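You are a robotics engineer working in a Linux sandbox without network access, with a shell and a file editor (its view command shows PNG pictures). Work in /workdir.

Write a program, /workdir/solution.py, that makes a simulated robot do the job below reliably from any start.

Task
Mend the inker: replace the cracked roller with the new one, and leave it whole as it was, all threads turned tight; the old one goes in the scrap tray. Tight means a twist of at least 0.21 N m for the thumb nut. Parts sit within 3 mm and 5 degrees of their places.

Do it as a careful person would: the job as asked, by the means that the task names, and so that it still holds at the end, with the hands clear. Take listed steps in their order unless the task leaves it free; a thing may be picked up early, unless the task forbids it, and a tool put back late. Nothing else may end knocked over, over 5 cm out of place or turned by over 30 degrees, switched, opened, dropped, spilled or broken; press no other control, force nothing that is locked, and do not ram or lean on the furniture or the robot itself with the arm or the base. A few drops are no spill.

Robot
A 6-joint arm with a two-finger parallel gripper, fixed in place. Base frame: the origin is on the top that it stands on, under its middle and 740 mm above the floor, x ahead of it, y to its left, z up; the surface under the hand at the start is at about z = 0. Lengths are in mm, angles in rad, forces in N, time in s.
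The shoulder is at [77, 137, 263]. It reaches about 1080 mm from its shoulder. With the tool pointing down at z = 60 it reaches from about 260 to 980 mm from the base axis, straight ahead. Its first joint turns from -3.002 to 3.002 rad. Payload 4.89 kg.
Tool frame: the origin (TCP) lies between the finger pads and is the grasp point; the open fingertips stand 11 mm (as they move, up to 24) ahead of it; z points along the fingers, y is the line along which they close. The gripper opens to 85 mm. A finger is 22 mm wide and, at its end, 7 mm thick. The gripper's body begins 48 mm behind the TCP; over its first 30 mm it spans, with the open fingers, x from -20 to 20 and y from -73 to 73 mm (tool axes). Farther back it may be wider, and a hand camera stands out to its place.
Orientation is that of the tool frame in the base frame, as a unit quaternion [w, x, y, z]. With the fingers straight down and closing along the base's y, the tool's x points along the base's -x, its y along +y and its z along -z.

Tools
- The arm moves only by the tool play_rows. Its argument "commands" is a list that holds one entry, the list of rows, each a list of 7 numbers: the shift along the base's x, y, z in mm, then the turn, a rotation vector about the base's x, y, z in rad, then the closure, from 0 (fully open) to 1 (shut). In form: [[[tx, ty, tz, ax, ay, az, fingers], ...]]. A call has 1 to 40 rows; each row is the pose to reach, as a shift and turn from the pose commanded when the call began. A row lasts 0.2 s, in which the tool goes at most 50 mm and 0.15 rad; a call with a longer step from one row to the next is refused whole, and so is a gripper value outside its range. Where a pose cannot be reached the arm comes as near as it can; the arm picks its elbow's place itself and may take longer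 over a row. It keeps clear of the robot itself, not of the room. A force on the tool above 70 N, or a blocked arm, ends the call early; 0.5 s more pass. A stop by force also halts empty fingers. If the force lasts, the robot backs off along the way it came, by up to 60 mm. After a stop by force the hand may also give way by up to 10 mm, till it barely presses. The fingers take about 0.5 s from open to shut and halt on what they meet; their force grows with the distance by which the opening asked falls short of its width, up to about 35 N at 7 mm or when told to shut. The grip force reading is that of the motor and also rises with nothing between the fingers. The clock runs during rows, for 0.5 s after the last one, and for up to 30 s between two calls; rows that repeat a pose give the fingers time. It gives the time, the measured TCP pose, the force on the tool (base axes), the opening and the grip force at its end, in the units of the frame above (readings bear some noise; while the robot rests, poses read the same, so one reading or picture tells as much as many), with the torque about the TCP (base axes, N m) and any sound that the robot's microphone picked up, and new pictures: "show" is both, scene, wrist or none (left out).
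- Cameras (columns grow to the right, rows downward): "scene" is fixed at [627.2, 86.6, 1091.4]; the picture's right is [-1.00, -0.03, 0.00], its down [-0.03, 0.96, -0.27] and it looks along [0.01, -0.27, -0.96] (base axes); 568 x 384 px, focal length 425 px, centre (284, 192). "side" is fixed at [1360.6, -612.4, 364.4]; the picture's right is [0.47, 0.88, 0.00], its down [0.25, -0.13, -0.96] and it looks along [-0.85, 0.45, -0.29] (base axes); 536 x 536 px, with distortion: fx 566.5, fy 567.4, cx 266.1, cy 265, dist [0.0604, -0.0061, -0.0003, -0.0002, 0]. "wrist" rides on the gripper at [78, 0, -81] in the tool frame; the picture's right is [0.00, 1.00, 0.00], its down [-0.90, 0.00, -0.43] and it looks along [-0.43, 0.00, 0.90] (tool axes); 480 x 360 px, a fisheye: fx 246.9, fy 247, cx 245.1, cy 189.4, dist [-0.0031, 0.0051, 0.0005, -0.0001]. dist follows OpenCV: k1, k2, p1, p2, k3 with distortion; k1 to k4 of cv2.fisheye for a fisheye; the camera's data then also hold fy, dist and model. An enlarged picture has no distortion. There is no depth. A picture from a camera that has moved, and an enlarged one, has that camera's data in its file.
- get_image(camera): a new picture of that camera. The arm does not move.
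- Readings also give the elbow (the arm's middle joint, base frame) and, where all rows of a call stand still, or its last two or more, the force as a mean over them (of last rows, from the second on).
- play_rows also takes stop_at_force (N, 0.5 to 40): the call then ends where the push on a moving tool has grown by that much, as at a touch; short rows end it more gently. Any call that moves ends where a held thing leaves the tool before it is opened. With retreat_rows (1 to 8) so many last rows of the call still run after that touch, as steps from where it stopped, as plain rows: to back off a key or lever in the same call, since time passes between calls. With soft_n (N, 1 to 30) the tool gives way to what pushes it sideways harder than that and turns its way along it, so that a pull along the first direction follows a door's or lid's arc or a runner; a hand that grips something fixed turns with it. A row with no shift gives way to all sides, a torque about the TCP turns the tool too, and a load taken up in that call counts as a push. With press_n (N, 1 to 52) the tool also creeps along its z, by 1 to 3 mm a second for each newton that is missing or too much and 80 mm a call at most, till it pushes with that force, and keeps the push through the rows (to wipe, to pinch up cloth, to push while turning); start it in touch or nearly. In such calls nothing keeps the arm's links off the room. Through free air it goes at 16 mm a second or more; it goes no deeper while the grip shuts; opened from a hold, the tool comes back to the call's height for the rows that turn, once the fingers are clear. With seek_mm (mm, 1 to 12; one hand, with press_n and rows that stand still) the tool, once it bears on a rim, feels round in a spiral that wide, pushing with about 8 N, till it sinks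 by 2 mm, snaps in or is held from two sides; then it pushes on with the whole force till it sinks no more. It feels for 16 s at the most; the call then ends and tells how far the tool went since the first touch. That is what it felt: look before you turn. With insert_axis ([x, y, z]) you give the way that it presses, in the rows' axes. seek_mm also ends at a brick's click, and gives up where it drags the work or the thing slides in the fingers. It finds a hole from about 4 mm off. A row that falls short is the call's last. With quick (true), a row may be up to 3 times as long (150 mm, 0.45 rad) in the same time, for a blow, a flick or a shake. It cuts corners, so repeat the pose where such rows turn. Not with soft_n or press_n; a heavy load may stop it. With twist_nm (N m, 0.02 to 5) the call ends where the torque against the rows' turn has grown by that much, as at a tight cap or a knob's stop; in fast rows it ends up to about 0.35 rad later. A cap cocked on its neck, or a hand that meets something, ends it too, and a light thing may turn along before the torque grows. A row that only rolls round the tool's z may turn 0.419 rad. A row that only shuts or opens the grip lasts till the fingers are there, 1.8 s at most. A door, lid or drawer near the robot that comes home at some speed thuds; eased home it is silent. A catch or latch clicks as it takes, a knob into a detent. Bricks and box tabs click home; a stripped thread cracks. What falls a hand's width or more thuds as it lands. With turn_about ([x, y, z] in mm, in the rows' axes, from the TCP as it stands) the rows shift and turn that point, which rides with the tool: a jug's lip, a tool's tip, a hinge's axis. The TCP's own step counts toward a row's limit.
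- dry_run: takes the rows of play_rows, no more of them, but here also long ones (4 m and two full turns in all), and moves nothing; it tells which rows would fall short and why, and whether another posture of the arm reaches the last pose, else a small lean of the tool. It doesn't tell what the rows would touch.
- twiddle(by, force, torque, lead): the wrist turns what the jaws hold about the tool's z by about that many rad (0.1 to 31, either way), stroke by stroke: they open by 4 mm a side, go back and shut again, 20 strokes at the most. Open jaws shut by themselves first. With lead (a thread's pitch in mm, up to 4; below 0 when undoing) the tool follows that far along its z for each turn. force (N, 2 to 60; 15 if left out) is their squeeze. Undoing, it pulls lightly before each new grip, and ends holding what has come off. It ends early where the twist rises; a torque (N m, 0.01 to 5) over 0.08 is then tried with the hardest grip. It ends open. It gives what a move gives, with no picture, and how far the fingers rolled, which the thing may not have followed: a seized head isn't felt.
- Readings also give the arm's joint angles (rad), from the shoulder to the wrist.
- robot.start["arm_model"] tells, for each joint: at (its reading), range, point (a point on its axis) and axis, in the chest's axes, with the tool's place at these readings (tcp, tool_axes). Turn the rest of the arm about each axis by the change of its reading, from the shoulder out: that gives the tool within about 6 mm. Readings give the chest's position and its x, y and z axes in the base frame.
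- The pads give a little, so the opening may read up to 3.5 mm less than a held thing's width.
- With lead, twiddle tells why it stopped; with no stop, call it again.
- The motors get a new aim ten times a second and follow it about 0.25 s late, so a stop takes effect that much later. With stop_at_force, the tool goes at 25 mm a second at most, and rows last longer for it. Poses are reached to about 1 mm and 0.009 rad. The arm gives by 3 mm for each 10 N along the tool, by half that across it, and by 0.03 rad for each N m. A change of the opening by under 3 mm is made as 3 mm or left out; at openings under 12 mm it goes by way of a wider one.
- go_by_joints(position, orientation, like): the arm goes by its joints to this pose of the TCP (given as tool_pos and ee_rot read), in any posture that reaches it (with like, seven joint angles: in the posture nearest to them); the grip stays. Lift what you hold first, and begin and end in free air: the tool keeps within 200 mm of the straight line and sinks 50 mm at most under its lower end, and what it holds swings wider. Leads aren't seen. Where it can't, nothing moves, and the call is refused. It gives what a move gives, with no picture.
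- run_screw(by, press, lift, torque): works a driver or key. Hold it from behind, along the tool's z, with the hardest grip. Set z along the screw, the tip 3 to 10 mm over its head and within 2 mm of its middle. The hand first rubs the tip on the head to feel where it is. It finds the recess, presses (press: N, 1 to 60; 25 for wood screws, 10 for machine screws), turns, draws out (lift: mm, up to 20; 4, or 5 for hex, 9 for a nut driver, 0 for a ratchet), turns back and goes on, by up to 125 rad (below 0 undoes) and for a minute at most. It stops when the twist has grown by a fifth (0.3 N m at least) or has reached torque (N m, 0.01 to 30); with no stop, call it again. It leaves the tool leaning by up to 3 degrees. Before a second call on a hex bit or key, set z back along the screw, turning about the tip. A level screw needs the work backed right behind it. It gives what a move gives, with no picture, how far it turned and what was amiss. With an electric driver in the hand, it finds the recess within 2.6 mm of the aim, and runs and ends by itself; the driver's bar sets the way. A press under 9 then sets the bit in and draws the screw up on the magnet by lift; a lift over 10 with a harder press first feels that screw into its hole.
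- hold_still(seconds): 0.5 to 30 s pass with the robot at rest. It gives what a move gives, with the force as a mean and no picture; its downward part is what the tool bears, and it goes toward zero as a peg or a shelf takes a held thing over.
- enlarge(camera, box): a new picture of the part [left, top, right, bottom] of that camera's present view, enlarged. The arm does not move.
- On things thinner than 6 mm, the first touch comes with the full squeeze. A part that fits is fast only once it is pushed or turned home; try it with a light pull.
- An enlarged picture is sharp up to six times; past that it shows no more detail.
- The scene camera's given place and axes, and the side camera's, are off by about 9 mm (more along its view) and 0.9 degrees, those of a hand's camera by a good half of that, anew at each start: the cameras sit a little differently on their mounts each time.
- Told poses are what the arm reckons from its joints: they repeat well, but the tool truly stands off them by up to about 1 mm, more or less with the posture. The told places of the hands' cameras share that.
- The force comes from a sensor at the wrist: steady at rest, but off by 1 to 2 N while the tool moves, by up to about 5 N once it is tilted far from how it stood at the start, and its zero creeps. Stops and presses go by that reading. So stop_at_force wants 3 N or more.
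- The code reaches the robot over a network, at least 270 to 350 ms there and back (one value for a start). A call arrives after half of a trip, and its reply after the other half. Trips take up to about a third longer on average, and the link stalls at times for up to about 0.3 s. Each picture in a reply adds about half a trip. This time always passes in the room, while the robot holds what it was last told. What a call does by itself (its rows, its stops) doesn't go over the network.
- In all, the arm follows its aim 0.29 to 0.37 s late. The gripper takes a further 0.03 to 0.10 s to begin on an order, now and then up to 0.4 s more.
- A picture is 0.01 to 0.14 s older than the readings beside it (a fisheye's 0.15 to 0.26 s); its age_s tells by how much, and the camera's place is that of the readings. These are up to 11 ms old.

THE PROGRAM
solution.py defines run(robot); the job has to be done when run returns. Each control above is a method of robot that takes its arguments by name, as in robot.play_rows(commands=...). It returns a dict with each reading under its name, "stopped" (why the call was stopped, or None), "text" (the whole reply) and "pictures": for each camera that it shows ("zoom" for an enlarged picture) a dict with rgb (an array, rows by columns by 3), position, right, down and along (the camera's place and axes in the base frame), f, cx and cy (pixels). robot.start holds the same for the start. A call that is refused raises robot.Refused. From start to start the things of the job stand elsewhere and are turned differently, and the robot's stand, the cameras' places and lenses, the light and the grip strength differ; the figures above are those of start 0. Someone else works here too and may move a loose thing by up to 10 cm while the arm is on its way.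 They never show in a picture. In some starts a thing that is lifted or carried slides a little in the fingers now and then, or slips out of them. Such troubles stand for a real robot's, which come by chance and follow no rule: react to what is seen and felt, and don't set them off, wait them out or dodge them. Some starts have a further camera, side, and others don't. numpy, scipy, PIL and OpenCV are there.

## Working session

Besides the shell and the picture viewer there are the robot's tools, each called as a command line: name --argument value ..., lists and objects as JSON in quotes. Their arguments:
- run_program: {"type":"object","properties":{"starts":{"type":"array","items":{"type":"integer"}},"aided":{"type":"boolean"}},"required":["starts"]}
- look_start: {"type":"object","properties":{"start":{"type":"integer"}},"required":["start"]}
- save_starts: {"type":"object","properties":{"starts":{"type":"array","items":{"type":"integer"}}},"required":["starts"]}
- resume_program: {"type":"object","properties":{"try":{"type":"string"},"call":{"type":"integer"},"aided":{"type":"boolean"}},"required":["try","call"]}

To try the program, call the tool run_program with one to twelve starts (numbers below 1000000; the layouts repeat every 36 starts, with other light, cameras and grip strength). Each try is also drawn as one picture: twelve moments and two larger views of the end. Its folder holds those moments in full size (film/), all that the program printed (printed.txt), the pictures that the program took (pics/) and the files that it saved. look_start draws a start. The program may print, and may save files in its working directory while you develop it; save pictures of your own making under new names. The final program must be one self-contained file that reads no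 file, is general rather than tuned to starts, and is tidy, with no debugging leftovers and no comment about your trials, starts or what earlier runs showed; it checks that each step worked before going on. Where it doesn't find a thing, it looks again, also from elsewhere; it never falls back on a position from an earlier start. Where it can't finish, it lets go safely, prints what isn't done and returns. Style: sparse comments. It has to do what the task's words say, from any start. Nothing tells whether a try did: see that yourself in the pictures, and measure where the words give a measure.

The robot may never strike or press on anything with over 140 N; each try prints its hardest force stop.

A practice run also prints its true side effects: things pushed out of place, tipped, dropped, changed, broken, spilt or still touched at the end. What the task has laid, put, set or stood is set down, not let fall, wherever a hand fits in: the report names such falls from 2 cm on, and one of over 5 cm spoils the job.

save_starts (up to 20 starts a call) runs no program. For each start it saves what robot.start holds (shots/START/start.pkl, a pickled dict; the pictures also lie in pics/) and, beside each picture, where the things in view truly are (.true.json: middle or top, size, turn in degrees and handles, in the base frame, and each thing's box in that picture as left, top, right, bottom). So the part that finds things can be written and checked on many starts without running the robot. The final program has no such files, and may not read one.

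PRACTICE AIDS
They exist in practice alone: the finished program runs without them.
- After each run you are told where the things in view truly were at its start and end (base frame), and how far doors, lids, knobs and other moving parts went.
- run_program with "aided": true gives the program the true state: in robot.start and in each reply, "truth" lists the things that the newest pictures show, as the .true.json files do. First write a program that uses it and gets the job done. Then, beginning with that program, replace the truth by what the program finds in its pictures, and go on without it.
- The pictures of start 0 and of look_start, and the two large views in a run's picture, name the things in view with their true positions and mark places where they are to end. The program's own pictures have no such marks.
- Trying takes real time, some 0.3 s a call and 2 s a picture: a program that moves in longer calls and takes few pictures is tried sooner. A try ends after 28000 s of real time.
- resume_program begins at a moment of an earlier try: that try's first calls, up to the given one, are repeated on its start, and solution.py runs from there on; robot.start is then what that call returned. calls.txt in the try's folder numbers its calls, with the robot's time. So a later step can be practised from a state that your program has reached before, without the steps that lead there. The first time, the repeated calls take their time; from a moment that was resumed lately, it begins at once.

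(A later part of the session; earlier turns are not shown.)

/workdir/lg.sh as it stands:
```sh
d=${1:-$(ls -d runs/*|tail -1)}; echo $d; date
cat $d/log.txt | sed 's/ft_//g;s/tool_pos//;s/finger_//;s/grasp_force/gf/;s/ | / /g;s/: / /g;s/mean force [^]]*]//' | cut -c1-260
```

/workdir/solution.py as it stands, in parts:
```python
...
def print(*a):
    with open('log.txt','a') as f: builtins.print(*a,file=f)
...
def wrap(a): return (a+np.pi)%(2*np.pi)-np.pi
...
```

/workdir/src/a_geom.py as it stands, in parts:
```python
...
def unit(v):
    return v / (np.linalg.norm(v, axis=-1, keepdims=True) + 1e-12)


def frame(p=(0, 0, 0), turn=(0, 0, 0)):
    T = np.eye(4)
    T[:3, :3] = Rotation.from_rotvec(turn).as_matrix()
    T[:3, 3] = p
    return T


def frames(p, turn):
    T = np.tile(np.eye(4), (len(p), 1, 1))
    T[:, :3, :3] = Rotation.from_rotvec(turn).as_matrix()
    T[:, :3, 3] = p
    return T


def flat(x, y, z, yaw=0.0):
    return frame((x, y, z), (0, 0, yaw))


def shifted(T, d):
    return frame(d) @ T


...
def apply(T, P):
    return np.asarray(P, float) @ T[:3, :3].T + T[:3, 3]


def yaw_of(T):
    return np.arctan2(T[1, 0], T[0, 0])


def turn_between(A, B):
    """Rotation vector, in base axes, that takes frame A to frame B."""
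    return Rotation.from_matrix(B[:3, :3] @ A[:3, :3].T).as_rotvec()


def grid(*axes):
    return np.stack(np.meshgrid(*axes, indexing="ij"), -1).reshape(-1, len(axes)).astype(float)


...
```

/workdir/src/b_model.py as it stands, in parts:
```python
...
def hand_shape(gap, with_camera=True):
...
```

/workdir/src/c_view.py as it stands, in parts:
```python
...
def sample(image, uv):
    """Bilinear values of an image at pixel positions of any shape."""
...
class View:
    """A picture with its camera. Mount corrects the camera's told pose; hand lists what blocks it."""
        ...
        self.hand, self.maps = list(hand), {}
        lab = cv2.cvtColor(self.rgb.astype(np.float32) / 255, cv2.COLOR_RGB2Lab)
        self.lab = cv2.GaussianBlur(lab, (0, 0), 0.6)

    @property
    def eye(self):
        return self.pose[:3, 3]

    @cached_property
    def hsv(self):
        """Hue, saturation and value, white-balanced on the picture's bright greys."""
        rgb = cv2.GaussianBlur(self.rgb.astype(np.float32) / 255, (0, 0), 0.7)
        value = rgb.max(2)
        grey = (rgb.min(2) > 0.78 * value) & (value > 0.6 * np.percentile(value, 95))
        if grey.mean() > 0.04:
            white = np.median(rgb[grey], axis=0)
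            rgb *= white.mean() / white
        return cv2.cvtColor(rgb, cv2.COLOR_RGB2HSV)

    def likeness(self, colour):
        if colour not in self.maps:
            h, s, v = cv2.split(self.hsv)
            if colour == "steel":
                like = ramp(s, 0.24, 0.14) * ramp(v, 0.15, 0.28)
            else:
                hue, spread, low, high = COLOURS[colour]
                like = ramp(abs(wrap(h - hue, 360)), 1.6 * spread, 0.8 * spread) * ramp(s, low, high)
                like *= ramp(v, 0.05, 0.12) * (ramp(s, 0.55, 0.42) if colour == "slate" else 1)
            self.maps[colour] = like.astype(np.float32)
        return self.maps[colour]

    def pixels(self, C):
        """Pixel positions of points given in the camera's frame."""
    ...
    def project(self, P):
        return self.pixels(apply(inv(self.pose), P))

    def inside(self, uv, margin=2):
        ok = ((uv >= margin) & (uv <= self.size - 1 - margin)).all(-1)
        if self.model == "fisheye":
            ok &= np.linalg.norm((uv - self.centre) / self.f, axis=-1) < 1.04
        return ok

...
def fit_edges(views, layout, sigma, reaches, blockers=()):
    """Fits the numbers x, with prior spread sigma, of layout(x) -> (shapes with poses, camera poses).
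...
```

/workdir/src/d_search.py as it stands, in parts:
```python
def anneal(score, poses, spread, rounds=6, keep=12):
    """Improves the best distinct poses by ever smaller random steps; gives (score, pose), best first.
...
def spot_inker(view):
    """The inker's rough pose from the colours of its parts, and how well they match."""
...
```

```bash
cd /workdir; python3 - <<'E'
s=open('/workdir/src/c_view.py').read()
s=s.replace('''    def likeness(self, colour):''','''    @cached_property
    def clear(self):
        """1 where the picture shows the room, 0 where it shows the hand or nothing."""
        uv = grid(np.arange(self.size[1]), np.arange(self.size[0]))[:, ::-1]
        mask = self.inside(uv).reshape(self.rgb.shape[:2]).astype(np.float32)
        for shape, T in self.hand:
            for c, h in shape.boxes:
                corners = self.project(apply(T, c + h * grid(*[(-1, 1)] * 3)))
                cv2.fillConvexPoly(mask, cv2.convexHull(np.clip(corners, -9000, 9000).astype(np.int32)), 0)
        return mask

    def likeness(self, colour):''')
open('/workdir/src/c_view.py','w').write(s)
E
cat >> src/d_search.py <<'E'


def dot(a, b):
    return (a * b).sum(-1, keepdims=True)


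def silhouette(kind, poses, eye):
    """For each pose: points on the body's silhouette, their outward directions and their weights."""
    c, x, y, z = (poses[:, None, :3, k] for k in (3, 0, 1, 2))
    hx, hy, hz = kind.half
    ray = unit(eye - c)
    if kind.form == "disc":
        a = np.linspace(0, 2 * PI, 16, endpoint=False)[:, None]
        side = unit(np.cross(ray, (1, 0, 0)))
        out = np.cos(a) * side + np.sin(a) * np.cross(ray, side)
        return c + hx * unit(out - dot(out, z) * z) + hz * np.sign(dot(out, z)) * z, out, np.ones(16)

    def support(d):
        return hy * d if kind.form == "rod" else hy * np.sign(dot(d, y)) * y + hz * np.sign(dot(d, z)) * z

    side = unit(np.cross(x, ray))
    toward = np.cross(side, x)
    along, left = grid(np.linspace(5 - hx, hx - 5, 9), (1, -1)).T[:, :, None]
    flanks = c + along * x + left * support(side)
    end, off = grid((1, -1), (1, -1)).T[:, :, None]
    ends = c + end * hx * x
    ray = unit(eye - ends)
    out = unit(end * (x - dot(x, ray) * ray))
    ends = ends + 0.7 * (off * dot(support(side), side) * side
                         + np.sign(dot(out, toward)) * dot(support(toward), toward) * toward)
    return np.hstack([flanks, ends]), np.hstack([left * side, out]), np.array([1.0] * 18 + [2.0] * 4)


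def match(kind, views, poses, coarseness=0.15):
    """How well each pose fits the pictures, 0 to 1: the kind's colour inside, something else outside."""
    total, seen = 0.0, 0.0
    for view in views:
        P, out, weight = silhouette(kind, poses, view.eye)
        pixel = np.linalg.norm(P - view.eye, axis=-1, keepdims=True) / view.f[0]
        off = np.maximum(1 + 4 * coarseness, 1.4 * pixel)
        inner, outer = P - np.minimum(off, 0.8 * kind.half[1]) * out, P + off * out
        for c, h, r in kind.shape.bores:
            middle, x, z = (poses[:, None, :3, k] for k in (3, 0, 2))
            mouth = middle + c[0] * x + h * np.sign(dot(view.eye - middle, z)) * z
            inner = np.hstack([inner, mouth + (r + 4) * x, mouth - (r + 4) * x])
            outer, weight = np.hstack([outer, mouth, mouth]), np.append(weight, (2, 2))
        inner, outer = view.project(inner), view.project(outer)
        step = np.linalg.norm(sample(view.lab, inner) - sample(view.lab, outer), axis=-1)
        edge, like = step / (step + 5), view.likeness(kind.colour)
        if kind.colour not in ("steel", "slate"):
            edge = 0.4 * edge + 0.6 * (1 - sample(like, outer))
        weight = weight / weight.sum() * sample(view.clear, inner) * sample(view.clear, outer)
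        total, seen = total + (weight * edge * sample(like, inner)).sum(1), seen + weight.sum(1)
    return total / np.maximum(seen, 0.35 + 0.35 * len(views))


class Ground:
    """The height of known things over the table, for working out how a loose part would lie."""
    CELL, SPAN = 4.0, 1300.0

    def __init__(self, cloud):
        self.height = np.zeros((int(2 * self.SPAN / self.CELL) + 1,) * 2)
        np.maximum.at(self.height, self.cells(cloud), cloud[:, 2])

    def cells(self, P):
        ij = np.rint((np.clip(P[..., :2], -self.SPAN, self.SPAN) + self.SPAN) / self.CELL).astype(int)
        return ij[..., 0], ij[..., 1]

    def resting(self, kind, xy, yaw):
        s = np.linspace(-1, 1, 21) * (kind.reach - 2)
        thick = np.where(abs(s) <= kind.half[0], kind.half[2], 5.0)
        axis = np.column_stack([np.cos(yaw), np.sin(yaw)])
        floor = self.height[self.cells(xy[:, None] + s[:, None] * axis[:, None])] + thick
        z, slope = floor.max(1), np.zeros(len(xy))
        for m in np.outer(np.geomspace(0.04, 0.8, 14), (1, -1)).ravel():
            lower = (floor - m * s).max(1)
            slope = np.where(lower < z - 0.2, m, slope)
            z = np.minimum(z, lower)
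        tilt = frames(np.zeros((len(z), 3)), np.outer(-np.arctan(slope), EYE3[1]))
        return frames(np.column_stack([xy, z]), np.outer(yaw, UP)) @ tilt


def upright(kind, T, like):
    """The pose that looks the same as T, with its z and x nearest to those of like."""
    x, z = T[:3, 0], T[:3, 2]
    if kind.form == "disc":
        x = unit(like[:3, 0] - (like[:3, 0] @ z) * z)
    elif kind.form == "rod":
        z = unit(like[:3, 2] - (like[:3, 2] @ x) * x)
    x, z = x * np.copysign(1, x @ like[:3, 0]), z * np.copysign(1, z @ like[:3, 2])
    T = T.copy()
    T[:3, :3] = np.column_stack([x, np.cross(z, x), z])
    return T


def refine(kind, views, T, sigma, blockers=()):
    """Lays the part's edges on those of the pictures; gives the pose and the share that fits."""
    cameras = [view.pose for view in views]
    x, share = fit_edges(views, lambda x: ([(kind.shape, T @ frame(x[:3], x[3:]))], cameras),
                         sigma, (3.5, 2, 1.2, 0.8), blockers)
    return T @ frame(x[:3], x[3:]), share


def search(kind, views, ground, middle, radius):
    """The best matches, as (score, pose), for a part that lies within radius of middle."""
    ticks = np.arange(-radius, radius + 1, 4.0 if kind.half[1] < 15 else 0.4 * kind.half[1])
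    xy = grid(ticks, ticks)
    xy = xy[np.hypot(*xy.T) <= radius] + middle[:2]
    likely = np.zeros(len(xy), bool)
    for view in views:
        like = view.likeness(kind.colour) * view.clear
        if kind.colour == "steel":
            size = int(20 * view.f[0] / view.eye[2]) | 1
            relief = cv2.morphologyEx(cv2.GaussianBlur(view.lab[..., 0], (0, 0), 1), cv2.MORPH_GRADIENT,
                                      np.ones((size, size)))
            like = like * (relief > 6)
        for z in (0, 30, 60, 90):
            near = ndimage.maximum_filter(ground.height, int(kind.reach / 2))[ground.cells(xy)] >= z - 25
            uv = view.project(np.column_stack([xy, np.full(len(xy), z + kind.half[2])]))
            likely |= near & (sample(like, uv) > 0.5)
    if not likely.any():
        return []
    i, yaw = grid(np.flatnonzero(likely), (0,) if kind.form == "disc" else np.arange(0, PI, 0.085)).T
    poses = ground.resting(kind, xy[i.astype(int)], yaw)
    free = 1.0 if len(views) > 1 else 0.3
    turn = 4 / kind.half[0]
    spread = np.array([5, 3, 4 * free, (0.25 if kind.shape.bores else 0) * free, turn * free, turn])
    return anneal(lambda T, size: match(kind, views, T, size), poses, spread, rounds=9)


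def bare_table(view):
    """Mask of the picture's largest smooth, pale region: the table top where nothing lies."""
    soft = cv2.GaussianBlur(view.lab, (0, 0), 1.2)
    slope = np.linalg.norm(np.hypot(*np.gradient(soft, axis=(0, 1))), axis=2)
    plain = (slope < 1.3) & (view.hsv[..., 1] < 0.16) & (view.clear > 0.5)
    plain &= soft[..., 0] > 0.6 * np.percentile(soft[..., 0], 85)
    labels, _ = ndimage.label(ndimage.binary_opening(plain, iterations=2))
    table = labels == 1 + np.bincount(labels.ravel(), minlength=2)[1:].argmax()
    holes, _ = ndimage.label(~table)
    stain = np.bincount(holes.ravel())[holes] < 90
    return (table | stain).astype(np.float32)
E
cat > src/e_arm.py <<'E'


# ---------------------------------------------------------------- the arm

class Lost(Exception):
    """The held part has left the fingers."""


class Stuck(Exception):
    """A step cannot be done."""


def closure(gap):
    return float(np.clip(1 - gap / 85, 0, 1))


def pointing_down(p, yaw):
    return flat(*p, yaw) @ frame(turn=(PI, 0, 0))


class Arm:
    WRIST_END = 2.9

    def __init__(self, robot):
        self.robot, self.closure, self.holding = robot, 0.0, None
        self.read(robot.start)
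        model = robot.start["arm_model"]
        self.base = np.add(robot.start["chest position"], model["point"][0])[:2]
        self.offset = np.subtract(model["tcp"], model["point"][0]) @ model["axis"][1]
        self.lens = View(robot.start["pictures"]["wrist"])
        self.camera = inv(self.pose) @ self.lens.told
        self.mount = np.eye(4)

    def read(self, reply):
        w, x, y, z = reply["ee_rot"]
        self.pose = frame(reply["tool_pos"], Rotation.from_quat([x, y, z, w]).as_rotvec())
        self.force = np.array(reply.get("mean force", reply["ft_force"]), float)
        self.twist, self.gap = reply["ft_torque"][2], reply["finger_gap"]
        self.joints, self.stopped = reply["joint angles"], reply["stopped"]

    def swing(self, T):
        """The first joint's angle for this tool pose."""
        d = apply(T, (0, 0, -242))[:2] - self.base
        return np.arctan2(d[1], d[0]) - np.arcsin(np.clip(self.offset / np.hypot(*d), -1, 1))

    def wrist(self, T):
        """The last joint's angle for this tool pose."""
        return wrap(self.swing(T) + PI - yaw_of(T))

    def yaw_for(self, p, wrist):
        return self.swing(pointing_down(p, 0)) + PI - wrist

    def row(self, start, T):
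        return [*(T[:3, 3] - start[:3, 3]), *turn_between(start, T), self.closure]

    def play(self, rows, **options):
        """Runs the rows; tells whether something stopped them."""
        self.read(self.robot.play_rows(commands=[[[float(v) for v in row] for row in rows]], **options))
        if self.holding and (self.gap < self.holding - 5 or "left the tool" in (self.stopped or "")):
            self.holding = None
            raise Lost()
        return bool(self.stopped)

    def path(self, targets, pace):
        """Poses a row apart through the targets, turning the way round that the wrist allows."""
        poses, A = [], self.pose
        for B in targets:
            yaw = wrap(self.swing(B) - self.swing(A)) - self.wrist(B) + self.wrist(A)
            tilt, shift = turn_between(A, flat(0, 0, 0, -yaw) @ B), B[:3, 3] - A[:3, 3]
            n = int(np.ceil(max(np.linalg.norm(shift) / pace, (abs(yaw) + np.linalg.norm(tilt)) / 0.14, 1e-6)))
            for s in np.arange(1, n + 1) / n:
                T = flat(0, 0, 0, s * yaw) @ frame(turn=s * tilt) @ A
                T[:3, 3] = A[:3, 3] + s * shift
                poses.append(T)
            A = B
        return poses

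    def move(self, *targets, gap=None, pace=42.0, rest=0, **options):
        if gap is not None:
            self.closure = closure(gap)
        poses = self.path(targets, pace)
        poses += poses[-1:] * rest
        start, rows = self.pose, []
        for i, T in enumerate(poses):
            rows.append(self.row(start, T))
            if i == len(poses) - 1 or len(rows) == 40 or np.linalg.norm(rows[-1][3:6]) > 2.9:
                if self.play(rows, **options):
                    return True
                start, rows = T, []
        return False

    def travel(self, T, height, **options):
        """Goes to T by way of that height."""
        z = max(height, T[2, 3])
        way = [shifted(self.pose, UP * max(0.0, height - self.pose[2, 3])), shifted(T, UP * (z - T[2, 3])), T]
        if self.move(*way, **options):
            raise Stuck("the arm was stopped on its way: " + self.stopped)

    def feel(self, T, pace=4.0, force=5.0, **options):
        """Moves toward T till something is touched; gives how far short it ended."""
        for _ in range(3):
            before = self.pose[:3, 3]
            touched = self.move(T, pace=pace, stop_at_force=force, **options)
            short = np.linalg.norm(T[:3, 3] - self.pose[:3, 3]) if touched else 0.0
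            if short < 4 or np.linalg.norm(self.pose[:3, 3] - before) < 1.5:
                break
            pace = min(pace, 2.0)
        return short

    def fingers(self, gap):
        self.closure = closure(gap)
        self.play([[0] * 6 + [self.closure]] * 2)

    def reaches(self, *targets):
        rows = [self.row(self.pose, T) for T in targets]
        reply = self.robot.dry_run(commands=[[[float(v) for v in row] for row in rows]])
        return "short by" not in reply["text"]

    def look(self, around=None, margin=12):
        """A wrist picture, enlarged on the given points if there are any."""
        if around is None:
            picture = self.robot.get_image(camera="wrist")["pictures"]["wrist"]
        else:
            uv = self.lens.pixels(apply(inv(self.pose @ self.camera @ self.mount), around))
            limit = np.array([(45, 0), self.lens.size - (45, 15)])
            low = np.clip(uv.min(0) - margin, limit[0], limit[1] - 70)
            high = np.clip(uv.max(0) + margin, low + 70, limit[1])
            box = [int(v) for v in (*low, *high)]
            picture = self.robot.enlarge(camera="wrist", box=box)["pictures"]["zoom"]
        view = View(picture, self.mount)
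        self.pose = view.told @ inv(self.camera)
        view.hand = [(hand_shape(self.gap, with_camera=False), self.pose)]
        return view
E
cat > devwrap.py <<'E'


# ---- dev wrapper
import pickle as _pk, time as _tm, traceback as _tb
_run=run
_LOG=[]
def log(*a):
    with open('log.txt','a') as f: print(f'[{len(_LOG)}]',*[np.round(x,2).tolist() if isinstance(x,np.ndarray) else round(float(x),2) if isinstance(x,(float,np.floating)) else x for x in a],file=f)
def ps(T): return f'({T[0,3]:.1f},{T[1,3]:.1f},{T[2,3]:.1f} y{np.degrees(yaw_of(T)):.1f} p{np.degrees(np.arcsin(T[2,0])):.1f} r{np.degrees(np.arcsin(np.clip(T[2,1],-1,1))):.1f})'
class _Rec:
    def __init__(s,r): s._r=r; s.start=r.start; s.Refused=r.Refused; s.truth=r.start.get('truth',[])
    def __getattr__(s,n):
        def f(**k):
            r=getattr(s._r,n)(**k)
            if r.get('pictures'): s.truth=r.get('truth',[])
            q=dict(r); q['pictures']={c:{**p,'rgb':cv2.imencode('.png',np.asarray(p['rgb'],np.uint8))[1]} for c,p in (r.get('pictures') or {}).items()}
            _LOG.append((n,k,q))
            extra=[l for l in r['text'].split('\n') if not l.startswith(('time','tool_pos','ee_rot','ft_','mean force','finger_gap','grasp_force','joint','elbow','chest','taken')) and 'changed by as much' not in l]
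            if extra and n not in('enlarge','get_image'): log('  !',n,' | '.join(extra)[:260])
            return r
        return f
def run(robot):
    global REC
    REC=_Rec(robot); t=_tm.process_time()
    try: DEV(REC)
    except Exception: log(_tb.format_exc()); raise
    finally:
        log('cpu',_tm.process_time()-t)
        _pk.dump((robot.start,_LOG),open('rec.pkl','wb'))
DEV=_run
E
cat src/*.py > solution.py; cat >> solution.py <<'E'
def run(robot):
    a=Arm(robot)
    sc,I=spot_inker(View(robot.start['pictures']['scene']))
    def at(x,y,z,h): return I@pointing_down((x,y,z),h)
    a.travel(at(60,0,380,0),380,rest=2); v=a.look(); sc,I=spot_inker(v); log(sc,ps(I))
    log(robot.dry_run(commands=[[[0,0,-50,0,0,0,0]]])['text'])
    log(robot.dry_run(commands=[[[900,0,-50,0,0,0,0]]])['text'])
    cloud=apply(I,BODY.cloud)
    for p in ((0,0,200,PI),(0,-96,150,0),(0,96,150,0),(66,0,160,PI/2)):
        a.travel(at(*p),150,rest=2); T=a.pose; a.look(); log(ps(inv(T)@a.pose)); T=a.pose;a.look(cloud);log(ps(inv(T)@a.pose))
    for k in range(3):
        G=at(60+k*3,k*4,140-k*3,PI/2)
        for i in range(3):
            a.move(G,rest=2); log('track',ps(inv(G)@a.pose))
    for t in robot.start['truth']+robot.truth:
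        if t['name']=='new roller':
            for f in (0,PI):
                G=pointing_down(np.add(t['centre'],(0,0,14)),np.radians(t['yaw'])+f)
                P=a.path([shifted(G,UP*110),G],150)[::-1][::2][::-1]
                r=robot.dry_run(commands=[[[float(v) for v in a.row(a.pose,T)] for T in P]]); log(a.wrist(G),len(P),{k:v for k,v in r.items() if k not in('text','truth')})
            break
E
cat devwrap.py >> solution.py
```

```text
(no output)
```

run_program --starts '[29,17,27,2]' --aided true

```text
start 29: the program ran to its end; ended at 48 s after 29 calls; force stops 0; side effects: none; picture: runs/009_start29/film.png
truly, at the start (base frame, mm): damper roller middle [470.0, -179.0, 42.0], turned 180.0 degrees; new roller middle [226.0, -93.0, 23.0], turned 85.0 degrees; copper rider middle [470.0, -150.0, 60.0], turned 180.0 degrees; keeper bar middle [566.0, -150.0, 78.0], turned 180.0 degrees; keeper bar middle [374.0, -150.0, 78.0], turned 180.0 degrees; finger guard middle [470.0, -84.0, 86.0], turned -180.0 degrees; thumb nut middle [566.0, -84.0, 95.0], turned -180.0 degrees; thumb nut middle [374.0, -84.0, 95.0], turned -180.0 degrees; cracked roller middle [470.0, -121.0, 42.0], turned 180.0 degrees; scrap tray inside top [780.0, -200.0, 4.0], turned 180.0 degrees; inker leaflet middle [534.0, -451.0, 133.0], turned -174.0 degrees
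truly, at the end (base frame, mm): damper roller middle [470.0, -179.0, 42.0], turned 180.0 degrees; new roller middle [226.0, -93.0, 23.0], turned 85.0 degrees; copper rider middle [470.0, -150.0, 60.0], turned 180.0 degrees; keeper bar middle [566.0, -150.0, 78.0], turned 180.0 degrees; keeper bar middle [374.0, -150.0, 78.0], turned 180.0 degrees; finger guard middle [470.0, -84.0, 86.0], turned -180.0 degrees; thumb nut middle [566.0, -84.0, 95.0], turned -180.0 degrees; thumb nut middle [374.0, -84.0, 95.0], turned -180.0 degrees; cracked roller middle [470.0, -121.0, 42.0], turned 180.0 degrees; scrap tray inside top [780.0, -200.0, 4.0], turned 180.0 degrees; scrap tray middle [780.0, -200.0, 15.0], turned 180.0 degrees; roller cradle middle [143.0, -201.0, 19.0], turned 171.0 degrees; inker leaflet middle [534.0, -451.0, 133.0], turned -174.0 degrees

start 17: the program ran to its end; ended at 52 s after 30 calls; force stops 0; side effects: none; picture: runs/009_start17/film.png
truly, at the start (base frame, mm): damper roller middle [321.0, -520.0, 42.0], turned 90.0 degrees; new roller middle [467.0, -416.0, 19.0], turned -91.0 degrees; copper rider middle [350.0, -520.0, 60.0], turned 90.0 degrees; keeper bar middle [350.0, -616.0, 78.0], turned 90.0 degrees; keeper bar middle [350.0, -424.0, 78.0], turned 90.0 degrees; finger guard middle [416.0, -520.0, 86.0], turned 90.0 degrees; thumb nut middle [416.0, -616.0, 95.0], turned 90.0 degrees; thumb nut middle [416.0, -424.0, 95.0], turned 90.0 degrees; cracked roller middle [379.0, -520.0, 42.0], turned 90.0 degrees; scrap tray inside top [300.0, -830.0, 4.0], turned 90.0 degrees; inker leaflet middle [96.0, -553.0, 133.0], turned 85.0 degrees; scrap tray middle [300.0, -830.0, 15.0], turned 90.0 degrees
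truly, at the end (base frame, mm): damper roller middle [321.0, -520.0, 42.0], turned 90.0 degrees; new roller middle [467.0, -416.0, 19.0], turned -91.0 degrees; copper rider middle [350.0, -520.0, 60.0], turned 90.0 degrees; keeper bar middle [350.0, -616.0, 78.0], turned 90.0 degrees; keeper bar middle [350.0, -424.0, 78.0], turned 90.0 degrees; finger guard middle [416.0, -520.0, 86.0], turned 90.0 degrees; thumb nut middle [416.0, -616.0, 95.0], turned 90.0 degrees; thumb nut middle [416.0, -424.0, 95.0], turned 90.0 degrees; cracked roller middle [379.0, -520.0, 42.0], turned 90.0 degrees; scrap tray inside top [300.0, -830.0, 4.0], turned 90.0 degrees; inker leaflet middle [96.0, -553.0, 133.0], turned 85.0 degrees; roller cradle middle [350.0, -210.0, 19.0], turned 90.0 degrees; scrap tray middle [300.0, -830.0, 15.0], turned 90.0 degrees

start 27: the program ran to its end; ended at 48 s after 29 calls; force stops 0; side effects: none; picture: runs/009_start27/film.png
truly, at the start (base frame, mm): damper roller middle [129.0, 520.0, 42.0], turned -90.0 degrees; new roller middle [64.0, 277.0, 27.0], turned 57.0 degrees; copper rider middle [100.0, 520.0, 60.0], turned -90.0 degrees; keeper bar middle [100.0, 616.0, 78.0], turned -90.0 degrees; keeper bar middle [100.0, 424.0, 78.0], turned -90.0 degrees; finger guard middle [34.0, 520.0, 86.0], turned -90.0 degrees; thumb nut middle [34.0, 616.0, 95.0], turned -90.0 degrees; thumb nut middle [34.0, 424.0, 95.0], turned -90.0 degrees; cracked roller middle [71.0, 520.0, 42.0], turned -90.0 degrees; scrap tray inside top [150.0, 830.0, 4.0], turned -90.0 degrees; inker leaflet middle [381.0, 587.0, 133.0], turned -86.0 degrees; roller cradle middle [104.0, 259.0, 19.0], turned -53.0 degrees
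truly, at the end (base frame, mm): damper roller middle [129.0, 520.0, 42.0], turned -90.0 degrees; new roller middle [64.0, 277.0, 27.0], turned 57.0 degrees; copper rider middle [100.0, 520.0, 60.0], turned -90.0 degrees; keeper bar middle [100.0, 616.0, 78.0], turned -90.0 degrees; keeper bar middle [100.0, 424.0, 78.0], turned -90.0 degrees; finger guard middle [34.0, 520.0, 86.0], turned -90.0 degrees; thumb nut middle [34.0, 616.0, 95.0], turned -90.0 degrees; thumb nut middle [34.0, 424.0, 95.0], turned -90.0 degrees; cracked roller middle [71.0, 520.0, 42.0], turned -90.0 degrees; scrap tray inside top [150.0, 830.0, 4.0], turned -90.0 degrees; roller cradle middle [104.0, 259.0, 19.0], turned -53.0 degrees; inker leaflet middle [381.0, 587.0, 133.0], turned -86.0 degrees; scrap tray middle [150.0, 830.0, 15.0], turned -90.0 degrees

start 2: the program ran to its end; ended at 49 s after 29 calls; force stops 0; side effects: none; picture: runs/009_start2/film.png
truly, at the start (base frame, mm): damper roller middle [418.0, -176.0, 42.0], turned 135.0 degrees; new roller middle [255.0, 97.0, 27.0], turned 38.0 degrees; copper rider middle [438.0, -156.0, 60.0], turned 135.0 degrees; keeper bar middle [506.0, -223.0, 78.0], turned 135.0 degrees; keeper bar middle [371.0, -88.0, 78.0], turned 135.0 degrees; finger guard middle [485.0, -109.0, 86.0], turned 135.0 degrees; thumb nut middle [553.0, -177.0, 95.0], turned 135.0 degrees; thumb nut middle [417.0, -41.0, 95.0], turned 135.0 degrees; cracked roller middle [459.0, -135.0, 42.0], turned 135.0 degrees; scrap tray inside top [622.0, -410.0, 4.0], turned 135.0 degrees; inker leaflet middle [349.0, -381.0, 133.0], turned 136.0 degrees; scrap tray middle [622.0, -410.0, 15.0], turned 135.0 degrees; chemical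 bottle middle [552.0, -750.0, 107.0], turned 125.0 degrees
truly, at the end (base frame, mm): damper roller middle [418.0, -176.0, 42.0], turned 135.0 degrees; new roller middle [255.0, 97.0, 27.0], turned 38.0 degrees; copper rider middle [438.0, -156.0, 60.0], turned 135.0 degrees; keeper bar middle [506.0, -223.0, 78.0], turned 135.0 degrees; keeper bar middle [371.0, -88.0, 78.0], turned 135.0 degrees; finger guard middle [485.0, -109.0, 86.0], turned 135.0 degrees; thumb nut middle [553.0, -177.0, 95.0], turned 135.0 degrees; thumb nut middle [417.0, -41.0, 95.0], turned 135.0 degrees; cracked roller middle [459.0, -135.0, 42.0], turned 135.0 degrees; scrap tray inside top [622.0, -410.0, 4.0], turned 135.0 degrees; inker leaflet middle [349.0, -381.0, 133.0], turned 136.0 degrees; roller cradle middle [232.0, 123.0, 19.0], turned 118.0 degrees; scrap tray middle [622.0, -410.0, 15.0], turned 135.0 degrees
```

```bash
cd /workdir; cat runs/*_start29/log.txt | cut -c1-400; tail -n 14 runs/*_start17/log.txt | cut -c1-200
```

```text
[2] 0.9 (471.9,-142.0,0.0 y90.3 p0.0 r0.0)
[3]   ! dry_run every row is in reach
[3] every row is in reach
[4]   ! dry_run would fall short: row 1 (row 1: joint 3 at its end (1 is at the shoulder); short by 453.0 mm and 0.0 rad; no clear posture reaches the last pose from here)
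[4] would fall short: row 1 (row 1: joint 3 at its end (1 is at the shoulder); short by 453.0 mm and 0.0 rad; no clear posture reaches the last pose from here)
[7] (0.2,-0.3,0.0 y0.0 p-0.1 r0.2)
[8] (-0.0,0.0,-0.0 y0.0 p0.0 r-0.0)
[11] (0.4,0.1,0.5 y0.0 p-0.2 r-0.1)
[12] (-0.0,0.0,-0.0 y-0.0 p0.0 r0.0)
[14] (0.4,0.1,0.3 y0.1 p-0.2 r-0.1)
[15] (0.0,0.0,0.0 y0.0 p-0.0 r-0.0)
[17] (0.2,-0.3,-0.1 y0.1 p0.0 r0.0)
[18] (0.0,0.0,0.0 y0.0 p0.0 r0.0)
[19] track (0.6,0.7,-0.4 y0.2 p0.0 r-0.1)
[20] track (0.1,-0.7,0.6 y-0.3 p0.0 r-0.1)
[21] track (-0.6,0.3,-0.5 y0.2 p0.0 r-0.1)
[22] track (-0.1,0.3,0.0 y-0.2 p0.2 r0.3)
[23] track (0.2,-0.6,0.0 y-0.2 p-0.3 r0.1)
[24] track (-0.5,0.2,0.2 y0.4 p-0.0 r-0.3)
[25] track (0.6,0.1,-0.1 y-0.1 p0.1 r0.3)
[26] track (0.0,-0.5,0.1 y-0.2 p0.0 r-0.3)
[27] track (-0.2,0.0,0.1 y-0.1 p0.1 r0.5)
[28]   ! dry_run would fall short: row 6, 7 (row 6: the arm would meet the robot's body; short by 31.0 mm and 0.209 rad; no clear posture reaches the last pose from here; it does with the tool turned by [0.052, 0.524, 0.0] rad about the base axes)
[28] 0.36 7 {'stopped': None, 'would fall short': "row 6, 7 (row 6: the arm would meet the robot's body; short by 31.0 mm and 0.209 rad; no clear posture reaches the last pose from here; it does with the tool turned by [0.052, 0.524, 0.0] rad about the base axes)", 'pictures': {}}
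[29]   ! dry_run would fall short: row 5, 6 (row 5: the arm would meet the robot's body; short by 29.0 mm and 0.175 rad; no clear posture reaches the last pose from here; it does with the tool turned by [-0.175, 0.209, 0.0] rad about the base axes)
[29] -2.78 6 {'stopped': None, 'would fall short': "row 5, 6 (row 5: the arm would meet the robot's body; short by 29.0 mm and 0.175 rad; no clear posture reaches the last pose from here; it does with the tool turned by [-0.175, 0.209, 0.0] rad about the base axes)", 'pictures': {}}
[29] cpu 0.72
[20] track (-0.5,-0.1,-0.2 y0.1 p0.3 r-0.3)
[21] track (-0.6,0.1,-0.2 y0.1 p0.1 r0.2)
[22] track (0.4,0.5,-0.1 y0.1 p-0.3 r0.0)
[23] track (-0.1,-0.2,1.0 y-0.2 p-0.0 r-0.2)
[24] track (0.0,-0.4,-1.0 y-0.2 p-0.0 r-0.2)
[25] track (0.2,-0.1,0.3 y0.3 p-0.0 r-0.2)
[26] track (-0.1,0.7,0.0 y-0.1 p0.2 r0.3)
[27] track (0.3,-0.5,0.2 y-0.1 p-0.2 r0.1)
[28] track (0.0,0.1,0.0 y-0.1 p0.4 r-0.1)
[29]   ! dry_run every row is in reach
[29] -2.58 12 {'stopped': None, 'every row is in reach': '', 'pictures': {}}
[30]   ! dry_run every row is in reach
[30] 0.56 1 {'stopped': None, 'every row is in reach': '', 'pictures': {}}
[30] cpu 0.88
```

```bash
cd /workdir; cat src/*.py > solution.py; cat >> solution.py <<'E'
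def run(robot):
    a=Arm(robot)
    G=a.pose.copy()
    def rep(tag):
        A=a.pose; a.read(robot.hold_still(seconds=.5)); B=a.pose
        if tag=='noop': a.look([a.pose[:3,3]]); log(tag,ps(inv(G)@A),ps(inv(G)@B),ps(inv(G)@a.pose))
        else: log(tag,ps(inv(G)@A),ps(inv(G)@B))
    for i in range(5): a.play([[0]*7]*3); rep('noop')
    for i in range(6): a.play([[0,0,1,0,0,0,0]]); G=shifted(G,UP); rep('1mm')
    for i in range(6): a.play([[0,0,k*.5,0,0,0,0] for k in range(1,5)],stop_at_force=5); G=shifted(G,2*UP); rep('guard')
    for i in range(4): a.play([[0,0,k*.5,0,0,0,0] for k in range(1,5)],soft_n=3); G=shifted(G,2*UP); rep('soft')
    for i in range(4): a.play([[0.3,0,0,0,0,0,0]]); G=shifted(G,(.3,0,0)); rep('0.3')
E
cat devwrap.py >> solution.py; cat > /tmp/a.py <<'E'
exec(open('/workdir/dev.py').read())
L=[]
for s in range(36):
    class R: start=pickle.load(open(f'shots/{s}/start.pkl','rb'))
    c=Arm(R).camera; L.append([*c[:3,3],*np.degrees(Rotation.from_matrix(c[:3,:3]).as_rotvec())])
print(np.mean(L,0).round(2),np.std(L,0).round(2))
E
python3 /tmp/a.py; grep -h dry_run runs/009_start2*/log.txt | cut -c1-250 | sed -n '3,4p;7,8p'
```

```text
[ 78.13   0.17 -82.19 -19.99 -20.    88.39] [0.53 0.15 0.27 0.07 0.06 0.05]
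[28]   ! dry_run would fall short: row 7 (row 7: the arm would meet the robot's body; short by 111.0 mm and 0.14 rad; another posture of the arm reaches the last pose)
[29]   ! dry_run would fall short: row 6 (row 6: the arm would meet the robot's body; short by 110.0 mm and 0.122 rad; another posture of the arm reaches the last pose)
[28]   ! dry_run would fall short: row 10 (row 10: the arm would meet the robot's body; short by 17.0 mm and 0.017 rad; another posture of the arm reaches the last pose)
[29]   ! dry_run would fall short: row 3 (row 3: the arm would meet the robot's body; short by 6.0 mm and 0.0 rad; no clear posture reaches the last pose from here; it does with the tool turned by [-0.14, -0.227, 0.0] rad about the base axes)
```

run_program --starts '[2]' --aided true

```text
start 2: the program ran to its end; ended at 75 s after 55 calls; force stops 0; side effects: none; picture: runs/010_start2/film.png
truly, at the start (base frame, mm): damper roller middle [418.0, -176.0, 42.0], turned 135.0 degrees; new roller middle [255.0, 97.0, 27.0], turned 38.0 degrees; copper rider middle [438.0, -156.0, 60.0], turned 135.0 degrees; keeper bar middle [506.0, -223.0, 78.0], turned 135.0 degrees; keeper bar middle [371.0, -88.0, 78.0], turned 135.0 degrees; finger guard middle [485.0, -109.0, 86.0], turned 135.0 degrees; thumb nut middle [553.0, -177.0, 95.0], turned 135.0 degrees; thumb nut middle [417.0, -41.0, 95.0], turned 135.0 degrees; cracked roller middle [459.0, -135.0, 42.0], turned 135.0 degrees; scrap tray inside top [622.0, -410.0, 4.0], turned 135.0 degrees; inker leaflet middle [349.0, -381.0, 133.0], turned 136.0 degrees; scrap tray middle [622.0, -410.0, 15.0], turned 135.0 degrees; chemical bottle middle [552.0, -750.0, 107.0], turned 125.0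 degrees
truly, at the end (base frame, mm): damper roller middle [418.0, -176.0, 42.0], turned 135.0 degrees; new roller middle [255.0, 97.0, 27.0], turned 38.0 degrees; copper rider middle [438.0, -156.0, 60.0], turned 135.0 degrees; keeper bar middle [506.0, -223.0, 78.0], turned 135.0 degrees; keeper bar middle [371.0, -88.0, 78.0], turned 135.0 degrees; finger guard middle [485.0, -109.0, 86.0], turned 135.0 degrees; thumb nut middle [553.0, -177.0, 95.0], turned 135.0 degrees; thumb nut middle [417.0, -41.0, 95.0], turned 135.0 degrees; cracked roller middle [459.0, -135.0, 42.0], turned 135.0 degrees; scrap tray inside top [622.0, -410.0, 4.0], turned 135.0 degrees; inker leaflet middle [349.0, -381.0, 133.0], turned 136.0 degrees; scrap tray middle [622.0, -410.0, 15.0], turned 135.0 degrees
```

```bash
cd /workdir; sh lg.sh
```

```text
runs/010_start2
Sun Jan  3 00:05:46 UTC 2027
[3] noop (-0.0,-0.0,0.1 y-0.0 p0.0 r-0.0) (-0.0,-0.0,0.1 y-0.0 p0.0 r-0.0) (0.0,0.0,0.1 y0.0 p-0.0 r-0.0)
[6] noop (-0.0,-0.0,0.1 y-0.0 p0.0 r-0.0) (-0.0,-0.0,0.1 y-0.0 p0.0 r-0.0) (0.0,0.0,0.1 y0.0 p-0.0 r-0.0)
[9] noop (-0.0,-0.0,0.1 y-0.0 p0.0 r-0.0) (-0.0,-0.0,0.1 y-0.0 p0.0 r-0.0) (0.0,0.0,0.1 y0.0 p-0.0 r-0.0)
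[12] noop (-0.0,-0.0,0.1 y-0.0 p0.0 r-0.0) (-0.0,-0.0,0.1 y-0.0 p0.0 r-0.0) (0.0,0.0,0.1 y0.0 p-0.0 r-0.0)
[15] noop (-0.0,-0.0,0.1 y-0.0 p0.0 r-0.0) (-0.0,-0.0,0.1 y-0.0 p0.0 r-0.0) (0.0,0.0,0.1 y0.0 p-0.0 r-0.0)
[17] 1mm (0.1,0.2,0.2 y-0.0 p0.0 r-0.0) (0.1,0.2,0.2 y-0.0 p0.0 r-0.0)
[19] 1mm (-0.0,0.1,0.1 y-0.0 p0.0 r-0.0) (-0.0,0.1,0.1 y-0.0 p0.0 r-0.0)
[21] 1mm (-0.1,0.2,0.2 y-0.0 p0.0 r-0.0) (-0.1,0.2,0.2 y-0.0 p0.0 r-0.0)
[23] 1mm (0.1,0.1,0.1 y-0.0 p0.0 r-0.0) (0.1,0.0,0.2 y-0.0 p0.0 r-0.0)
[25] 1mm (-0.0,0.2,0.3 y-0.0 p0.0 r-0.0) (-0.0,0.1,0.3 y-0.0 p0.0 r-0.0)
[27] 1mm (-0.0,-0.0,0.3 y-0.0 p0.0 r-0.0) (-0.0,-0.0,0.3 y-0.0 p0.0 r-0.0)
[29] guard (-0.1,-0.0,0.5 y-0.0 p0.0 r-0.0) (-0.1,-0.0,0.6 y-0.0 p0.0 r-0.0)
[31] guard (-0.1,-0.1,0.6 y-0.0 p0.0 r-0.0) (-0.2,-0.2,-0.5 y-0.0 p0.0 r-0.0)
[33] guard (-0.2,0.1,0.8 y-0.0 p0.0 r-0.0) (-0.3,-0.1,-0.1 y-0.0 p0.0 r-0.0)
[35] guard (-0.3,0.1,0.1 y-0.0 p0.0 r-0.0) (-0.3,-0.0,0.1 y-0.0 p0.0 r-0.0)
[37] guard (-0.2,0.1,0.5 y-0.0 p0.0 r-0.0) (-0.2,0.1,0.5 y-0.0 p0.0 r-0.0)
[39] guard (-0.2,-0.0,0.3 y-0.0 p0.0 r-0.0) (-0.2,-0.1,0.4 y-0.0 p0.0 r-0.0)
[41] soft (0.0,-0.1,-0.4 y-0.0 p0.0 r-0.0) (0.0,-0.1,-0.4 y-0.0 p0.0 r-0.0)
[43] soft (-0.2,-0.2,-0.1 y-0.0 p0.0 r-0.0) (-0.2,-0.1,0.0 y-0.0 p0.0 r-0.0)
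[45] soft (-0.1,-0.1,0.3 y-0.0 p0.0 r-0.0) (-0.1,-0.1,0.3 y-0.0 p0.0 r-0.0)
[47] soft (-0.2,-0.0,0.4 y-0.0 p0.0 r-0.0) (-0.2,-0.1,0.4 y-0.0 p0.0 r-0.0)
[49] 0.3 (0.1,-0.1,0.4 y-0.0 p0.0 r-0.0) (0.1,-0.1,0.4 y-0.0 p0.0 r-0.0)
[51] 0.3 (0.4,0.0,0.4 y-0.0 p0.0 r-0.0) (0.4,0.0,0.4 y-0.0 p0.0 r-0.0)
[53] 0.3 (-0.3,0.4,0.7 y-0.0 p0.0 r-0.0) (-0.3,0.4,0.7 y-0.0 p0.0 r-0.0)
[55] 0.3 (-0.0,0.4,0.7 y-0.0 p0.0 r-0.0) (-0.0,0.4,0.7 y-0.0 p0.0 r-0.0)
[55] cpu 0.27
```

```bash
cd /workdir; cat src/*.py > solution.py; cat >> solution.py <<'E'
def run(robot):
    a=Arm(robot)
    G=a.pose.copy()
    def rep(tag):
        A=a.pose; a.look([a.pose[:3,3]]); C=a.pose; a.read(robot.hold_still(seconds=.5)); B=a.pose
        log(tag,ps(inv(G)@A),'h',ps(inv(A)@B),'c',ps(inv(B)@C))
    for i in range(4): a.play([[0,0,0,0,0,.003,0]]); G=G@flat(0,0,0,-.003); rep('rot')
    for i in range(3): a.play([[0,0,0,0,0,.003,0]]*3); G=G@flat(0,0,0,-.003); rep('rot3')
    for p,h in (((500,-100,300),1),((500,-100,160),1),((500,-100,160),4),((750,-100,160),2.5)):
        G=pointing_down(p,h); a.move(G); rep('big')
    for i in range(4): a.play([[*(G[:3,3]-a.pose[:3,3]),0,0,0,0]]); rep('corr')
    for i in range(3): a.play([[0,0,-k*1.5,0,0,0,0] for k in range(1,11)],stop_at_force=5); G=shifted(G,-15*UP); rep('guard')
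    for i in range(3): a.play([[0,0,k*4,0,0,0,0] for k in range(1,5)],stop_at_force=5); G=shifted(G,16*UP); rep('guard4')
E
cat devwrap.py >> solution.py
```

```text
(no output)
```

run_program --starts '[2]' --aided true

```text
start 2: the program ran to its end; ended at 84 s after 63 calls; force stops 0; side effects: none; picture: runs/011_start2/film.png
truly, at the start (base frame, mm): damper roller middle [418.0, -176.0, 42.0], turned 135.0 degrees; new roller middle [255.0, 97.0, 27.0], turned 38.0 degrees; copper rider middle [438.0, -156.0, 60.0], turned 135.0 degrees; keeper bar middle [506.0, -223.0, 78.0], turned 135.0 degrees; keeper bar middle [371.0, -88.0, 78.0], turned 135.0 degrees; finger guard middle [485.0, -109.0, 86.0], turned 135.0 degrees; thumb nut middle [553.0, -177.0, 95.0], turned 135.0 degrees; thumb nut middle [417.0, -41.0, 95.0], turned 135.0 degrees; cracked roller middle [459.0, -135.0, 42.0], turned 135.0 degrees; scrap tray inside top [622.0, -410.0, 4.0], turned 135.0 degrees; inker leaflet middle [349.0, -381.0, 133.0], turned 136.0 degrees; scrap tray middle [622.0, -410.0, 15.0], turned 135.0 degrees; chemical bottle middle [552.0, -750.0, 107.0], turned 125.0 degrees
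truly, at the end (base frame, mm): damper roller middle [418.0, -176.0, 42.0], turned 135.0 degrees; new roller middle [255.0, 97.0, 27.0], turned 38.0 degrees; copper rider middle [438.0, -156.0, 60.0], turned 135.0 degrees; keeper bar middle [506.0, -223.0, 78.0], turned 135.0 degrees; keeper bar middle [371.0, -88.0, 78.0], turned 135.0 degrees; finger guard middle [485.0, -109.0, 86.0], turned 135.0 degrees; thumb nut middle [553.0, -177.0, 95.0], turned 135.0 degrees; thumb nut middle [417.0, -41.0, 95.0], turned 135.0 degrees; cracked roller middle [459.0, -135.0, 42.0], turned 135.0 degrees; scrap tray inside top [622.0, -410.0, 4.0], turned 135.0 degrees; scrap tray middle [622.0, -410.0, 15.0], turned 135.0 degrees
```

```bash
cd /workdir; sh lg.sh | sed 's/-0\.0/0/g;s/0\.0/0/g'
```

```text
runs/011_start2
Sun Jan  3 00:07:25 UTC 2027
[3] rot (0,0,0.1 y0.2 p0 r0) h (0,0,0 y0 p0 r0) c (0,0,0 y0 p0 r0)
[6] rot (0,0,0.1 y-0.1 p0 r0) h (0,0,0 y0 p0 r0) c (0.2,-0.3,0.1 y-0.1 p0 r0)
[9] rot (0,0,0.1 y0.1 p0 r0) h (0,0,0 y0 p0 r0) c (0.2,-0.3,0.1 y-0.1 p0 r0)
[12] rot (0,0,0.1 y0.2 p0 r0) h (0,0,0 y0 p0 r0) c (0.2,-0.3,0.1 y-0.1 p0 r0)
[15] rot3 (0,0,0.1 y-0.2 p0 r0) h (0,0,0 y0 p0 r0) c (0,0,0 y0 p0 r0)
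[18] rot3 (0,0,0.1 y0 p0 r0) h (0,0,0 y0 p0 r0) c (0,0,0 y0 p0 r0)
[21] rot3 (0,0,0.1 y0.2 p0 r0) h (0,0,0 y0 p0 r0) c (0,0,0 y0 p0 r0)
[24] big (0,-0.1,0.2 y-0.2 p0.3 r-0.1) h (-0.3,0.2,-0.1 y0 p-0.1 r-0.1) c (0,-0.3,0 y-0.1 p0 r0.1)
[27] big (0.3,0.3,-0.2 y-0.2 p-0.2 r0) h (-0.1,-0.2,0 y0 p0 r0) c (0.2,-0.5,0.1 y-0.1 p-0.1 r0)
[30] big (-0.4,-0.3,0 y0.3 p0 r0.1) h (0,0,-0.1 y0.2 p0 r0) c (-0.1,-0.2,0.1 y-0.1 p0.1 r-0.1)
[33] big (1.0,-0.3,0.3 y-0.1 p-0.1 r0.1) h (0,-0.3,-0.3 y-0.1 p0.1 r0) c (0.2,-0.2,0.2 y0.1 p-0.1 r0)
[36] corr (-0.2,-0.1,-0.1 y-0.3 p0 r0.1) h (0.1,-0.1,0 y0 p0 r0) c (0.2,-0.2,0 y0 p-0.1 r0)
[39] corr (-0.7,0.9,0.1 y-0.3 p0 r0.1) h (0.1,0.1,0.1 y0 p0 r0) c (0.4,-0.4,0 y0 p-0.1 r0)
[42] corr (0.1,-0.8,0.4 y-0.3 p0 r0.1) h (0,0,-0.1 y0 p0 r0) c (0.4,-0.4,0 y0 p-0.1 r0)
[45] corr (0,0.1,-0.7 y-0.3 p0 r0.1) h (0,0,0 y0 p0 r0) c (0.2,-0.3,0.1 y0 p-0.1 r0)
[48] guard (0,0.1,-0.3 y-0.3 p0 r0.1) h (0,0,-0.1 y0 p0 r0) c (0.2,-0.3,0 y0 p0 r0)
[51] guard (-0.1,0.3,-0.4 y-0.3 p0 r0.1) h (0.1,-0.1,0 y0 p0 r0) c (0.1,-0.3,0.2 y0 p0 r0)
[54] guard (0,0.5,-0.3 y-0.3 p0 r0.1) h (0,0,-0.1 y0 p0 r0) c (0.2,-0.5,0 y0 p-0.1 r0)
[57] guard4 (0,0.4,-0.3 y-0.3 p0 r0.1) h (0,0,0 y0 p0 r0) c (-0.1,-0.2,-0.1 y0 p-0.1 r0)
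[60] guard4 (0.2,0.1,-0.4 y-0.3 p0 r0.1) h (-0.1,0.1,0.1 y0 p0 r0) c (0,-0.2,0.1 y0 p-0.1 r0)
[63] guard4 (0.3,0.4,-0.6 y-0.3 p0 r0.1) h (0,0,0.1 y0 p0 r0) c (0,-0.3,0.1 y0 p-0.1 r0)
[63] cpu 0.59
```

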